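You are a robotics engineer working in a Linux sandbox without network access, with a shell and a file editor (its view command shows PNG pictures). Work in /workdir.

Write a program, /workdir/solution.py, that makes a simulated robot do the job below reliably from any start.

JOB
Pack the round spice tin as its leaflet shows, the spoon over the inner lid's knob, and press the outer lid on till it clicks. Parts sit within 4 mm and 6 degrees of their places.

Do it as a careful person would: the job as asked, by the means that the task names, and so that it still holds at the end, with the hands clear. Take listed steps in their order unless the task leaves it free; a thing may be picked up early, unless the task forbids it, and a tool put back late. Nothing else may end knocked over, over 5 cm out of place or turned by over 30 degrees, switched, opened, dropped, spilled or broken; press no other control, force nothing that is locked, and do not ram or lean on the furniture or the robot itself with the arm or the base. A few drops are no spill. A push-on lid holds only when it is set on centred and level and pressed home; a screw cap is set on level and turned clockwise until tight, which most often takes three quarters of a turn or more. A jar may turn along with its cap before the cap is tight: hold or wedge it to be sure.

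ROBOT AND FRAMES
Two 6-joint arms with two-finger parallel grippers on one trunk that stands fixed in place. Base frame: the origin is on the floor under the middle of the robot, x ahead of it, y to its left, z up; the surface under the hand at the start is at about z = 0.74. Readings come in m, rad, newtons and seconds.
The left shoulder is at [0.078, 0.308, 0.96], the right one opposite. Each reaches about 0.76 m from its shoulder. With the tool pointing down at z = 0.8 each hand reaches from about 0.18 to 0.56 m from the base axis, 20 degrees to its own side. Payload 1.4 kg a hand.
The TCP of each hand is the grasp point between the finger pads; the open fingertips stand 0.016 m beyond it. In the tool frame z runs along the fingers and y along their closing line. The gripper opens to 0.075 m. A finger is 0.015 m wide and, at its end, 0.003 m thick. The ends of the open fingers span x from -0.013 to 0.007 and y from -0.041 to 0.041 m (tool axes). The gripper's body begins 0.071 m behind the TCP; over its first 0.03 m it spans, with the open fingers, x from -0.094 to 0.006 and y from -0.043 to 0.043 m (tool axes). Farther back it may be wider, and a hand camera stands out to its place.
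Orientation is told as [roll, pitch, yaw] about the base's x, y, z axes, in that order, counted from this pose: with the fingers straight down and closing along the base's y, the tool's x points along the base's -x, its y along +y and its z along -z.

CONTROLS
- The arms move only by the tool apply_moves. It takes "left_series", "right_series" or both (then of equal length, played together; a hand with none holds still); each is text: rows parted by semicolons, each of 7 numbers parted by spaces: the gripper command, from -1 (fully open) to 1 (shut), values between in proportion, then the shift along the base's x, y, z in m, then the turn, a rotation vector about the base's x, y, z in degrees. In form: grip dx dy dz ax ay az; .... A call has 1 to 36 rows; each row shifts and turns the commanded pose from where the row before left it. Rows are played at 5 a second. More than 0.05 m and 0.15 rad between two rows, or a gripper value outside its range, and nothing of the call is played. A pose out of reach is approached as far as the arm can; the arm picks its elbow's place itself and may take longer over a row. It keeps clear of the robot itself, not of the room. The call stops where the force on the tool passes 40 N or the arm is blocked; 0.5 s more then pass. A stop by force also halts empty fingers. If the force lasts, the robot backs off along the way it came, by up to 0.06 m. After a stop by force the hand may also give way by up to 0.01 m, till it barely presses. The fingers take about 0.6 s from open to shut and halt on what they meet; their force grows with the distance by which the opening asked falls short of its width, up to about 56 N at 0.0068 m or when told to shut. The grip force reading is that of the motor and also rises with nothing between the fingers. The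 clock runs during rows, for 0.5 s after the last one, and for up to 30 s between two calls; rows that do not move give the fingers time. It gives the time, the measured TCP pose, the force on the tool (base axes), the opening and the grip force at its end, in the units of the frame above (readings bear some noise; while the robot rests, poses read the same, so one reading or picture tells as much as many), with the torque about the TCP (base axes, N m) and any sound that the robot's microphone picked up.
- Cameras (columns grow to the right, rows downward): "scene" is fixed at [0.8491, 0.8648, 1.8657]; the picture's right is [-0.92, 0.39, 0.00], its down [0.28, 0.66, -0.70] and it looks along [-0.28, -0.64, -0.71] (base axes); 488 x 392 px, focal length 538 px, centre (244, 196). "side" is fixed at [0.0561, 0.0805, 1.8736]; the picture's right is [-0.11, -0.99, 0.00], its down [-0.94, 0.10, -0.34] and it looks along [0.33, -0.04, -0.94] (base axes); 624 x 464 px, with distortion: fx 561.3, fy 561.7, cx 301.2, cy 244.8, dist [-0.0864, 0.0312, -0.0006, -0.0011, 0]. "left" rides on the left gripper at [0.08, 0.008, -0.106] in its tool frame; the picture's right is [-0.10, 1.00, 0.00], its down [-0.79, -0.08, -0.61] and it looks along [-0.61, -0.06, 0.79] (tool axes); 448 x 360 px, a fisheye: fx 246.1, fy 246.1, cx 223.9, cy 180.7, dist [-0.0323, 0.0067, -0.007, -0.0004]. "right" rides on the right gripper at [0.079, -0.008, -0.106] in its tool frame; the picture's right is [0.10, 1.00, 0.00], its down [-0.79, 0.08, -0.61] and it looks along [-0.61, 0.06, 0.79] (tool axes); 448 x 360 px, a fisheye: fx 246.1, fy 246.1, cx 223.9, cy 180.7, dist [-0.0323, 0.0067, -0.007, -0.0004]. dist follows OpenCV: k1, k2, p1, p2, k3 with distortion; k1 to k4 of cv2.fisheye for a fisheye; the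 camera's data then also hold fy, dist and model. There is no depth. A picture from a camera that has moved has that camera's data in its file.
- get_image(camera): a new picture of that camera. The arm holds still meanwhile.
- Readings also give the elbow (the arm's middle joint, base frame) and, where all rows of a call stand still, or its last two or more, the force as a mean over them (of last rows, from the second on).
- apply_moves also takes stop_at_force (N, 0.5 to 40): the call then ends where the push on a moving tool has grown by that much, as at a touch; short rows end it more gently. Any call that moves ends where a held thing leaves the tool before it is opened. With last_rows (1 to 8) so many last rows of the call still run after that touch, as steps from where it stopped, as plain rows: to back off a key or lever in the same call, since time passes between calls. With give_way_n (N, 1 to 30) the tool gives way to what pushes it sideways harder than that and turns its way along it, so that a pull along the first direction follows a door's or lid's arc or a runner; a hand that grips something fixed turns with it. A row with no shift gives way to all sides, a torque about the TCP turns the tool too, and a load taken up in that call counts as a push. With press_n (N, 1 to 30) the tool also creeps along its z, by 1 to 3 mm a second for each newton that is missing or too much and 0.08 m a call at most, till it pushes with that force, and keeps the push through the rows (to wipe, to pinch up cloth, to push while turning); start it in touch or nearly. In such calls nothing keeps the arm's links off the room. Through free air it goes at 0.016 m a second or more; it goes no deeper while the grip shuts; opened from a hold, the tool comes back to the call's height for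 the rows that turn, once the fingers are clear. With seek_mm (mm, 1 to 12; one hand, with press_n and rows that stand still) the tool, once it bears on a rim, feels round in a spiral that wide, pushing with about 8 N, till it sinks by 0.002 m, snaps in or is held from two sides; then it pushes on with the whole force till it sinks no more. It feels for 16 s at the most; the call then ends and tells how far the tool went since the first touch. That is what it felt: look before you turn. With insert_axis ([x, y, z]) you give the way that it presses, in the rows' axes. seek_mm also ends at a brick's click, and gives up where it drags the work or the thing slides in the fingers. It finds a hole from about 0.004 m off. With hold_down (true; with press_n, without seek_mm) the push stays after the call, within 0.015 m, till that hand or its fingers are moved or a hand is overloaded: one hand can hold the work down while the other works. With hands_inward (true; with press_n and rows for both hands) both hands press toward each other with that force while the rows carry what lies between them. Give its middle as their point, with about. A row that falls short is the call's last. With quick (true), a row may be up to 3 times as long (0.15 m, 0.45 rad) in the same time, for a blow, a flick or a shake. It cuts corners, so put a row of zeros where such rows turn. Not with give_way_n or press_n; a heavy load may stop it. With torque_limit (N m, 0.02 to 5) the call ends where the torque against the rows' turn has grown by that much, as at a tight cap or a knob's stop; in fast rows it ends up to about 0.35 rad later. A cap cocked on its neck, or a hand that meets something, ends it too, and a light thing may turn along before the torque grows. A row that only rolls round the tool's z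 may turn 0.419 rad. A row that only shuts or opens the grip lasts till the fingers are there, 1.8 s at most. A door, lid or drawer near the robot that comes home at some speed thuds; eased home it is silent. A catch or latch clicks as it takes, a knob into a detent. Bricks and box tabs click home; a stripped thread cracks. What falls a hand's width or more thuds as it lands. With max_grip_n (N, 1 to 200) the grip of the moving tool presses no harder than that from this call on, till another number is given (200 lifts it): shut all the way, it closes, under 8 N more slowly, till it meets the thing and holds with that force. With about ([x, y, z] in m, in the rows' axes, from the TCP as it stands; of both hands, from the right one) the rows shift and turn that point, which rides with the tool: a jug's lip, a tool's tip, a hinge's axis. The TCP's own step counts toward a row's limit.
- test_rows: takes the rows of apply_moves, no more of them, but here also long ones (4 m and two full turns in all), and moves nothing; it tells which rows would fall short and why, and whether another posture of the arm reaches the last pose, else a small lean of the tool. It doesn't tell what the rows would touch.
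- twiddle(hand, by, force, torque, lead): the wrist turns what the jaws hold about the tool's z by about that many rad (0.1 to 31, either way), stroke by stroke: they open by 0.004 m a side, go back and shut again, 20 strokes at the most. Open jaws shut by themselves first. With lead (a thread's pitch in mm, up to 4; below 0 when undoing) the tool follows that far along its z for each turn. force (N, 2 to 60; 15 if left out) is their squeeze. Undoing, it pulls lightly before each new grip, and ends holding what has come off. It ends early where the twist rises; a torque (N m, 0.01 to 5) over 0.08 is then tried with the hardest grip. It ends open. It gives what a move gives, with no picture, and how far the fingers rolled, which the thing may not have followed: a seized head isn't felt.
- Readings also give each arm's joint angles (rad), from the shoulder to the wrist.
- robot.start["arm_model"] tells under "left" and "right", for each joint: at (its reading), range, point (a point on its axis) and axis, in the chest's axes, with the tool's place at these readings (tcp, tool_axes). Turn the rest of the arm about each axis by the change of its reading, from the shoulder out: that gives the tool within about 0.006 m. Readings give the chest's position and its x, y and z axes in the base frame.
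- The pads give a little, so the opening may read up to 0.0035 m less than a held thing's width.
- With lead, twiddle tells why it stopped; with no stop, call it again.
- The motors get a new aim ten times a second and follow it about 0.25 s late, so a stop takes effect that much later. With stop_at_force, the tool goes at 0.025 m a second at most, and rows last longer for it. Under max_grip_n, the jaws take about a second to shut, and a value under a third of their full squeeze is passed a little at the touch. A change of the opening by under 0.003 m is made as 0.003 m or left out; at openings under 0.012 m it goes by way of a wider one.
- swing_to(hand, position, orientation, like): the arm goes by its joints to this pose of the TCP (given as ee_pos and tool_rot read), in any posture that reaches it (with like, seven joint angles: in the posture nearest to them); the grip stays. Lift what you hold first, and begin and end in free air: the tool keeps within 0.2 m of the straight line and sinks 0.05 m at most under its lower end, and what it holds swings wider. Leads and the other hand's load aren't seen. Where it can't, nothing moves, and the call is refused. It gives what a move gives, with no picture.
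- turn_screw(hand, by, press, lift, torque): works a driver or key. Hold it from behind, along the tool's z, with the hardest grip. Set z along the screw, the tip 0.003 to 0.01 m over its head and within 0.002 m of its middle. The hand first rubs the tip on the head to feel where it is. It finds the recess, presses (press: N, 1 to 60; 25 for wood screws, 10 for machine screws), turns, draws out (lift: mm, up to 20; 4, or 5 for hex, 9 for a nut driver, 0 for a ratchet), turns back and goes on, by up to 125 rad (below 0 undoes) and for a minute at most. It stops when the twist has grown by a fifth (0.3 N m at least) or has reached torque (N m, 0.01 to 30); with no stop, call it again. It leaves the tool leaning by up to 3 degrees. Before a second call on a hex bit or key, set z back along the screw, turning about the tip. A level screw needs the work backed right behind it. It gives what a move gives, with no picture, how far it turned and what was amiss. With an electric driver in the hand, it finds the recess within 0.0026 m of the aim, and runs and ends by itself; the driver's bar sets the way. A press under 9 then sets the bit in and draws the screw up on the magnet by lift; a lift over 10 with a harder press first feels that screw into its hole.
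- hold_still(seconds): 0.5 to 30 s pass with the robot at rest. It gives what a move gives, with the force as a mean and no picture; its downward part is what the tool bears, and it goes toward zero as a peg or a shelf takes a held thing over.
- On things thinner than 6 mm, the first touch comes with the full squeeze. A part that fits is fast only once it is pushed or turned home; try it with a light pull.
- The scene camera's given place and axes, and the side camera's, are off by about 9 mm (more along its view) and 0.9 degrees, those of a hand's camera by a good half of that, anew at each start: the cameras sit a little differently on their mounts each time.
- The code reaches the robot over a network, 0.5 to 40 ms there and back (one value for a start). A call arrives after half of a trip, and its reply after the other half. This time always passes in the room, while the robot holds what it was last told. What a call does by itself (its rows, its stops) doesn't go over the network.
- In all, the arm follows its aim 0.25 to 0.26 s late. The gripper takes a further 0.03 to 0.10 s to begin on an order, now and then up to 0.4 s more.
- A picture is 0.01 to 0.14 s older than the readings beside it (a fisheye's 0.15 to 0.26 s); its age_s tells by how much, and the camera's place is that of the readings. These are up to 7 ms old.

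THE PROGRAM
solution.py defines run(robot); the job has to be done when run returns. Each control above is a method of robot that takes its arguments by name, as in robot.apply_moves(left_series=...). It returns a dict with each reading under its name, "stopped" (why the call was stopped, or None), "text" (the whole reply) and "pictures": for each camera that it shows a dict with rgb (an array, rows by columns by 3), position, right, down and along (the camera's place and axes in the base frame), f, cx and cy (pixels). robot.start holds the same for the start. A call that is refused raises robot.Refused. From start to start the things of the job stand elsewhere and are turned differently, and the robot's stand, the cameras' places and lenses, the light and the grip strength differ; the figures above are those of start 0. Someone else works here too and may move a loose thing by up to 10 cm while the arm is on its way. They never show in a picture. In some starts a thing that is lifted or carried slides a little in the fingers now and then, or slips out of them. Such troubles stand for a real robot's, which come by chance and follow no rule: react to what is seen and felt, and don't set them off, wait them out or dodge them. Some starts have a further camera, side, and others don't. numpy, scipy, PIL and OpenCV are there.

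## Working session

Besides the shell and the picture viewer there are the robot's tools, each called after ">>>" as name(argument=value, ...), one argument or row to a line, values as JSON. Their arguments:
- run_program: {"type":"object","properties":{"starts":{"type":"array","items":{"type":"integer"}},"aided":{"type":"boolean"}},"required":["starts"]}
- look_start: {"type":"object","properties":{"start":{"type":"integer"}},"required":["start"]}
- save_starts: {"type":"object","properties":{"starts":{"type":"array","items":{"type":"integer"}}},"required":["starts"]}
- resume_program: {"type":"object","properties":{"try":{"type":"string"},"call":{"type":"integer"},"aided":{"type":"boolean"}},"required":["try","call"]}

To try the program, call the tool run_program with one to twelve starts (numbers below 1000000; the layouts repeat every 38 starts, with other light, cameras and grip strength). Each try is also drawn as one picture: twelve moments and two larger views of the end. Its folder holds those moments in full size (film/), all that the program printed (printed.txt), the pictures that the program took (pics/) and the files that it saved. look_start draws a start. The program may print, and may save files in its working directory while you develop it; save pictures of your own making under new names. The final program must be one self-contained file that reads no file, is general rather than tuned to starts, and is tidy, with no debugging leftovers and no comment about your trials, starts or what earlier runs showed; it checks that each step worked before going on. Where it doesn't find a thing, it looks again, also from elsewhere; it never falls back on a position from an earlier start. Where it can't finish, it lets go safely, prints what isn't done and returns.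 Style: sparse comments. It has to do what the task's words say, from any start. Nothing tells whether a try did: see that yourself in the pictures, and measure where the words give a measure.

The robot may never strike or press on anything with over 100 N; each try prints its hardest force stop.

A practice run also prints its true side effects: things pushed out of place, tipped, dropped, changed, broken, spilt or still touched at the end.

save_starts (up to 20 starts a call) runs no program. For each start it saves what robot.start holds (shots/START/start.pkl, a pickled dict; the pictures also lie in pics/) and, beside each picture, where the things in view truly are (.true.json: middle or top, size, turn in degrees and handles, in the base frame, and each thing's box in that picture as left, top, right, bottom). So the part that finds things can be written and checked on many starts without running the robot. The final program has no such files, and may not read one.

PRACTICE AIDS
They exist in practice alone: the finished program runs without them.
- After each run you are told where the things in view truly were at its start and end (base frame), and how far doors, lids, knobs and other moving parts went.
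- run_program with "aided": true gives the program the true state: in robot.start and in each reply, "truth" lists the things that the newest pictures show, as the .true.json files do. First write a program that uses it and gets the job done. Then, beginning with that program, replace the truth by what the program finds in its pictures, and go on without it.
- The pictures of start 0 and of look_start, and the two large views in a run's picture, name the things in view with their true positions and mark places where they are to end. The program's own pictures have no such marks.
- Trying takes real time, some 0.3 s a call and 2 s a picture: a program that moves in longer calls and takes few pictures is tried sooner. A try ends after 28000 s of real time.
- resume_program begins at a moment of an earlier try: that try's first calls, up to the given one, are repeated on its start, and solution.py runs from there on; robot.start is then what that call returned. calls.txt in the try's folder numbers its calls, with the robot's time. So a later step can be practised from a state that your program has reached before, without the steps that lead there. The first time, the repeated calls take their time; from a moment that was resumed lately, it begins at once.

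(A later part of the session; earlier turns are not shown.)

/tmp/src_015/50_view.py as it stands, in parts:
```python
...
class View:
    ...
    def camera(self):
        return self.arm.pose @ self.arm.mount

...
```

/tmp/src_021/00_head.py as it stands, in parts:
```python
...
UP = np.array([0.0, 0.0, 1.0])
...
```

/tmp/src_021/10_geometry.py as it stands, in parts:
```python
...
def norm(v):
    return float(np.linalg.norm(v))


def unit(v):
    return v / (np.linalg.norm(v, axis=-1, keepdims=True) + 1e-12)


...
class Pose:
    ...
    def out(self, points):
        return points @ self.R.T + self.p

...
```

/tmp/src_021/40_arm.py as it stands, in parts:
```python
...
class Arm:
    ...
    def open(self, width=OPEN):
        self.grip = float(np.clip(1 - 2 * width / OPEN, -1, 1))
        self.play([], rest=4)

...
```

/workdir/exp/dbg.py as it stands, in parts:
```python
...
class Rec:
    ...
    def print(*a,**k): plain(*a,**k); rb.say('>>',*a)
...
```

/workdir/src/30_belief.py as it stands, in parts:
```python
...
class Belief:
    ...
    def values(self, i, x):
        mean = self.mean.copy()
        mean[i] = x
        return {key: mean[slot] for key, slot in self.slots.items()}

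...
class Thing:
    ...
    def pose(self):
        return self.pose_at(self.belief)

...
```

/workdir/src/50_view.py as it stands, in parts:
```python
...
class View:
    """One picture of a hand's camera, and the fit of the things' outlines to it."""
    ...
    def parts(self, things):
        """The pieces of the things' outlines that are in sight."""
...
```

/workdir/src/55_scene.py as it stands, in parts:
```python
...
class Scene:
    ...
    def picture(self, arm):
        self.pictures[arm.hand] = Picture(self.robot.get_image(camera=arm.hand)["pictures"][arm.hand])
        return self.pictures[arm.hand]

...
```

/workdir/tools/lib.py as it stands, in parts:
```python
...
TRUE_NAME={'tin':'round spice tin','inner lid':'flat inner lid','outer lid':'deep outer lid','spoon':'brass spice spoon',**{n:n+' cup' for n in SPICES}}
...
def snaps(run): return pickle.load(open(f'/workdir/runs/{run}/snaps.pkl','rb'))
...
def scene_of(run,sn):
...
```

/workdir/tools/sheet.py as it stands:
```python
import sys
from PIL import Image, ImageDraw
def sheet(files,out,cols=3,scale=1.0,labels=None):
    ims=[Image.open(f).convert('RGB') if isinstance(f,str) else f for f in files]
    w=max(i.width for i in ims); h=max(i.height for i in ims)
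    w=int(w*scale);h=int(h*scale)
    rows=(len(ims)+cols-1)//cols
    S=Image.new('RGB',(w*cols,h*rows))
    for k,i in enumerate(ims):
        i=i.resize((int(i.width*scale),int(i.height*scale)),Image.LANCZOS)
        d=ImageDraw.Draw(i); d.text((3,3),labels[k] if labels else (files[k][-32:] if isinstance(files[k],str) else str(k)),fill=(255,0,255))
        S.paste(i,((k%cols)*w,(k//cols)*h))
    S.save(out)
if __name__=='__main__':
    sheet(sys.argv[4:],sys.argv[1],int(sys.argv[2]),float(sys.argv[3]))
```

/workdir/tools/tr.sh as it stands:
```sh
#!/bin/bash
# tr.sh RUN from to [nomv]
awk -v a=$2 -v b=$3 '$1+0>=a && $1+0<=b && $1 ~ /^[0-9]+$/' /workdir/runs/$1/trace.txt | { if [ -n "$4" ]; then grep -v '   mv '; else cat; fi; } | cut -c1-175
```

```bash
cd /workdir; tools/tr.sh 023_start52 551 612 | cut -c1-160 | grep -v "mv travel" | tail -48; cd tools; export OMP_NUM_THREADS=1 OPENBLAS_NUM_THREADS=1; cat > t_tinshare.py <<'E'
from lib import *
rows=[]
for d in sorted(glob.glob('/workdir/runs/02[01]*')):
    run=os.path.basename(d); SN=snaps(run)
    for sn in SN:
        if 'tin' not in sn['after'] or sn['after']['tin'][2] is None or TRUE_NAME['tin'] not in sn['truth']: continue
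        m=sn['after']['tin'][2]
        first=sn['tag'] in('','close') and sn['hand']=='right'
        if m>.45 and not first: rows.append((run,sn['call'],sn['tag'],sn['target'],m,None,None,None)); continue
        S,arm=scene_of(run,sn)
        if not S.tin.known: continue
        v=View(arm,S.picture(arm),S.things); P=v.parts([S.tin]); eye=v.camera.p-S.tin.pose.out(.056*UP)
        rows.append((run,sn['call'],sn['tag'],sn['target'],m,v.share[S.tin],norm(eye),unit(eye)[2]))
pickle.dump(rows,open('/tmp/tinshare.pkl','wb'))
print(len(rows))
print('low:'); 
for r in sorted([r for r in rows if r[4]<=.45 and r[5]>.1],key=lambda r:-r[5])[:45]: print(r[0],r[1],r[2][:12],r[3][:5],'m%.2f share %.2f d %.2f up %.2f'%r[4:])
for t in ('salt','cumin','inner lid','spoon','outer lid'):
    seen={}
    for r in rows:
        if r[3]==t and r[2] in('','close') and r[5] is not None: seen.setdefault(r[0],r)
    print(t,len(seen),' '.join('%.2f/%.2f'%(r[4],r[5]) for r in seen.values()))
E
python3 t_tinshare.py
```

```text
553 r check<take<set_aside   outer est[-101.9 309.6   0.7] m1.00/0.74 err[  1.1   0.6   0.7] t0 F[ -2.6  -1.9  -0.5] w50.0 0.5s 
554   mv take miss [  5.0  -1.7   1.2] z 73 Fz 0.8
555 r check<take<set_aside   outer est[-101.9 309.6   0.7] m0.78/0.55 err[  1.1   0.6   0.7] t0 F[  0.3  -0.2   0.8] w50.0 0.4s 
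556   mv settle miss [  3.7  -3.6   0.9] z 73 Fz -1.0
557   mv settle miss [  1.8  -3.1   2.0] z 74 Fz -1.1
558   mv settle miss [  1.3  -2.8   0.8] z 73 Fz 0.6
559   mv take miss [  2.6  -2.5  -0.3] z 55 Fz 0.6
560   mv settle miss [ -0.3  -1.6  -0.7] z 55 Fz -0.4
562   mv take miss [ -0.4  -0.3  -0.2] z 76 Fz -1.5
563 r take<set_aside         outer est[-101.9 309.6   0.8] m0.97/0.70 err[  1.1   0.6   0.8] t0 F[  0.0   0.3  -1.5] w28.4 0.5s 
565 r set_down<set_aside     outer est[-101.8 309.6   0.8] m-1.00/0.66 err[  1.2   0.6   0.8] t0 F[  0.2  -0.1   0.3] w28.4 0.3s 
566   mv land miss [  3.8   2.2  -2.7] z 3 Fz 0.4
567 r land<set_down          outer est[-101.8 309.6   0.8] m-1.00/0.61 err[  1.2   0.6   0.8] t0 F[  0.0  -0.5   0.4] w28.4 0.3s 
568   mv land miss [  6.1   1.1   1.3] z 2 Fz -2.0
570   mv release miss [  3.2  -1.0   2.0] z 64 Fz -1.2
571 r release<set_down<set_a outer est[-101.8 309.6   0.8] m-1.00/0.90 err[  1.2   0.6   0.8] t0 F[  0.2   0.0  -1.2] w46.4 0.3s 
574 r check<take<set_aside   outer est[-101.7 309.6   0.7] m-1.00/0.68 err[  1.3   0.6   0.7] t0 F[ -2.3  -0.5  -0.3] w42.3 0.5s 
575   mv take miss [ -0.6  -0.6   0.5] z 78 Fz 0.2
576 r check<take<set_aside   outer est[-101.6 309.6   0.7] m-1.00/0.47 err[  1.4   0.6   0.7] t0 F[ -0.3   0.7   0.2] w42.3 0.5s 
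577   mv take miss [ -3.3  -0.5   0.0] z 56 Fz 0.5
578   mv settle miss [ -2.3  -0.1   0.6] z 56 Fz -0.4
580   mv take miss [ -5.4  -0.6  -6.0] z 67 Fz -1.3
581 r take<set_aside         outer est[-101.6 309.6   0.7] m-1.00/0.75 err[  1.4   0.6   0.7] t0 F[ -0.3   0.1  -1.3] w15.0 0.3s 
583 r set_down<set_aside     outer est[-101.6 309.6   0.7] m1.00/0.91 err[  1.4   0.6   0.7] t0 F[ -0.4  -0.2  -0.2] w15.0 1.1s 
584   mv land miss [ -3.7  -1.4  -6.6] z -0 Fz 5.9
585 r land<set_down          outer est[-101.6 309.6   0.7] m0.60/0.98 err[  1.4   0.6   0.7] t0 F[ -2.1   0.1   5.9] w15.0 0.1s 
586   mv land miss [ -1.7  -1.3  -0.9] z 1 Fz 1.7
588   mv release miss [ -0.3  -0.1  -4.5] z 60 Fz -1.0
589 r release<set_down<set_a outer est[-101.8 309.6   0.8] m1.00/0.93 err[  1.2   0.6   0.8] t0 F[  0.4  -0.8  -1.0] w33.0 0.2s 
591 r look_from<inspect<conf outer est[-101.9 309.6   0.7] m-1.00/0.89 err[  1.1   0.6   0.7] t0 F[ -2.6  -0.7   0.3] w33.0 0.5s ?coria:0.44
594 r look_from<inspect<conf outer est[-102.0 309.6   0.7] m-1.00/0.92 err[  1.0   0.6   0.7] t0 F[  1.8   0.4   0.0] w33.0 0.4s 
597 r look_from<inspect<conf outer est[-102.1 309.5   0.7] m-1.00/0.80 err[  0.9   0.5   0.7] t0 F[  1.9   0.7   0.5] w33.0 0.2s 
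599 r look_from<inspect<conf outer est[-102.1 309.6   0.7] m-1.00/0.92 err[  0.9   0.6   0.7] t0 F[ -2.5  -0.8  -0.5] w33.0 0.2s 
602 r look_from<inspect<conf outer est[-102.1 309.6   0.8] m0.93/0.76 err[  0.9   0.6   0.8] t0 F[  1.7   0.2   0.0] w33.0 0.3s 
602 PLAN inner lid right cost 2.0 pitch 15 turned 5 yaw 22 x 0.000 spot None
605 r check<take<fetch       inner est[-172.5 -163.9   1.2] m1.00/0.86 err[  0.5   0.1   1.2] t0 F[  0.2  -0.3   0.9] w41.8 0.2s 
606   mv take miss [ -0.3  -0.2  -6.9] z 24 Fz 0.8
607 r check<take<fetch       inner est[-172.5 -163.9   1.2] m1.00/0.98 err[  0.5   0.1   1.2] t0 F[ -0.2   1.0   0.8] w41.8 0.1s 
608   mv settle miss [  0.3  -0.5  -3.3] z 27 Fz -1.3
609   mv take miss [ -2.0  -1.0  -3.3] z 5 Fz 7.4
610   mv settle miss [ -2.2  -1.1  -3.2] z 5 Fz -0.7
611   mv settle miss [ -0.6  -1.1  -1.6] z 7 Fz 0.4
2409
low:
021_start46 59 land<set_dow fenug m0.21 share 0.81 d 0.26 up -0.02
021_start37 275 land<set_dow cumin m0.20 share 0.79 d 0.37 up -0.03
021_start53 121 land<set_dow chill m0.22 share 0.79 d 0.28 up 0.01
020_start35 377 look_from<in outer m0.44 share 0.78 d 0.25 up 0.79
021_start37 229 land<set_dow coria m0.17 share 0.77 d 0.37 up -0.05
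021_start59 34 land<set_dow salt m0.36 share 0.61 d 0.41 up 0.02
020_start35 379 look_from<in outer m0.39 share 0.54 d 0.21 up 0.86
020_start3 201 check<take<f turme m0.40 share 0.39 d 0.38 up 0.37
021_start63 334 check<take<f spoon m0.44 share 0.39 d 0.16 up 0.53
020_start28 256 check<take<f spoon m0.43 share 0.34 d 0.24 up 0.31
020_start29 153 check<take<f turme m0.36 share 0.31 d 0.47 up 0.28
020_start29 155 check<take<f turme m0.39 share 0.31 d 0.46 up 0.20
020_start29 389 take<fetch spoon m0.39 share 0.30 d 0.22 up 0.56
020_start29 383 check<take<f spoon m0.03 share 0.27 d 0.22 up 0.54
020_start27 332  inner m0.27 share 0.26 d 0.17 up 0.78
021_start37 219 check<take<f coria m0.00 share 0.26 d 0.20 up -0.01
020_start27 209 take<set_asi peppe m0.29 share 0.20 d 0.39 up 0.40
020_start29 364  inner m0.14 share 0.16 d 0.15 up 0.67
020_start29 385 check<take<f spoon m0.00 share 0.16 d 0.20 up 0.38
021_start59 336  inner m0.19 share 0.15 d 0.16 up 0.70
021_start59 439 close outer m0.21 share 0.14 d 0.17 up 0.85
021_start13 214 land<set_dow peppe m0.06 share 0.12 d 0.28 up 0.34
020_start27 330 take<fetch inner m0.00 share 0.11 d 0.26 up 0.54
021_start60 358 close outer m0.44 share 0.11 d 0.16 up 0.94
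021_start60 233 land<set_dow cumin m0.43 share 0.11 d 0.31 up 0.29
salt 22 0.99/0.59 0.94/0.60 0.86/0.79 0.95/0.84 0.99/0.62 0.87/0.66 0.95/0.61 0.67/0.59 0.95/0.64 0.98/0.66 0.82/0.67 0.93/0.65 0.89/0.63 0.98/0.65 0.88/0.65 0.97/0.66 1.00/0.61 0.96/0.59 0.77/0.61 0.94/0.62 0.91/0.64 0.91/0.76
cumin 22 0.82/0.49 0.95/0.47 0.87/0.54 0.97/0.46 0.85/0.48 0.74/0.49 0.80/0.47 1.00/0.47 0.84/0.50 0.79/0.49 0.82/0.52 0.86/0.46 0.91/0.49 0.83/0.51 0.79/0.48 0.73/0.50 0.82/0.48 0.87/0.44 0.73/0.44 0.91/0.49 0.82/0.48 0.93/0.49
inner lid 19 0.94/0.23 0.97/0.22 0.27/0.26 0.82/0.24 0.14/0.16 0.91/0.32 0.83/0.21 1.00/0.19 0.94/0.24 0.55/0.29 0.80/0.21 0.85/0.24 0.67/0.06 0.19/0.15 0.85/0.19 0.90/0.21 0.83/0.08 1.00/0.11 0.90/0.15
spoon 22 0.92/0.68 0.86/0.66 0.91/0.72 0.89/0.64 0.79/0.66 0.75/0.72 0.97/0.67 0.96/0.61 0.87/0.65 0.66/0.70 0.87/0.66 0.68/0.65 0.74/0.66 0.70/0.66 0.73/0.66 0.74/0.69 0.81/0.63 0.83/0.64 0.89/0.66 0.94/0.64 0.75/0.65 0.82/0.63
outer lid 20 1.00/0.11 0.88/0.12 0.52/0.19 0.86/0.16 0.50/0.09 1.00/0.11 0.89/0.13 0.89/0.14 0.48/0.15 0.73/0.11 0.95/0.14 1.00/0.12 0.60/0.14 0.21/0.14 0.44/0.11 0.69/0.09 0.71/0.12 0.71/0.12 0.77/0.09 0.56/0.13
```

```bash
cd /workdir; wc -l src/*.py; ls exp tools runs | head -150
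```

```text
    17 src/00_head.py
   134 src/10_geometry.py
   288 src/20_picture.py
   259 src/30_belief.py
   200 src/40_arm.py
   183 src/50_view.py
   285 src/55_scene.py
   213 src/60_plan.py
   249 src/70_job.py
   195 src/80_pack.py
    10 src/90_run.py
  2033 total
exp:
aid.py
base.py
dbg.py
drop.py
drop2.py
drop3.py
e1.py
e2.py
e3.py
e4.py
e5.py
kin.py
mix.py
rec.py
shove.py
wrist.py

runs:
003_start2
004_start2
005_start2
006_start0
006_start12
006_start21
006_start7
007_start0
007_start12
007_start7
008_start2
009_start0
010_start1
010_start12
010_start14
010_start17
010_start23
010_start26
010_start3
010_start30
010_start5
010_start9
011_start0
011_start2
011_start5
011_start9
012_start0
012_start5
013_start0
013_start17
013_start2
013_start3
013_start5
013_start9
014_start0
014_start1
014_start12
014_start17
014_start2
014_start27
014_start3
014_start4
014_start6
014_start7
014_start8
014_start9
015_start0
015_start1
015_start10
015_start11
015_start14
015_start16
015_start2
015_start5
016_start18
016_start19
016_start20
016_start3
016_start6
016_start7
017_start1
017_start17
017_start24
017_start29
017_start33
017_start9
018_start29
019_start29
020_start12
020_start13
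020_start17
020_start27
020_start28
020_start29
020_start3
020_start30
020_start33
020_start34
020_start35
020_start37
021_start13
021_start37
021_start46
021_start47
021_start53
021_start59
021_start60
021_start61
021_start63
021_start64
021_start69
021_start70
022_start39
022_start48
022_start49
022_start52
022_start54
022_start56
022_start57
022_start58
022_start62
022_start74
023_start38
023_start40
023_start43
023_start44
023_start45
023_start48
023_start52
023_start54
023_start56
023_start57
023_start58
023_start74

tools:
all_find.sh
anchored.py
build.py
cam.py
collect.py
ed.py
fallen_cases.py
finger.npy
fingers.py
free_cam.py
kin.py
leaf.py
leaf2.py
lib.py
raw.py
```

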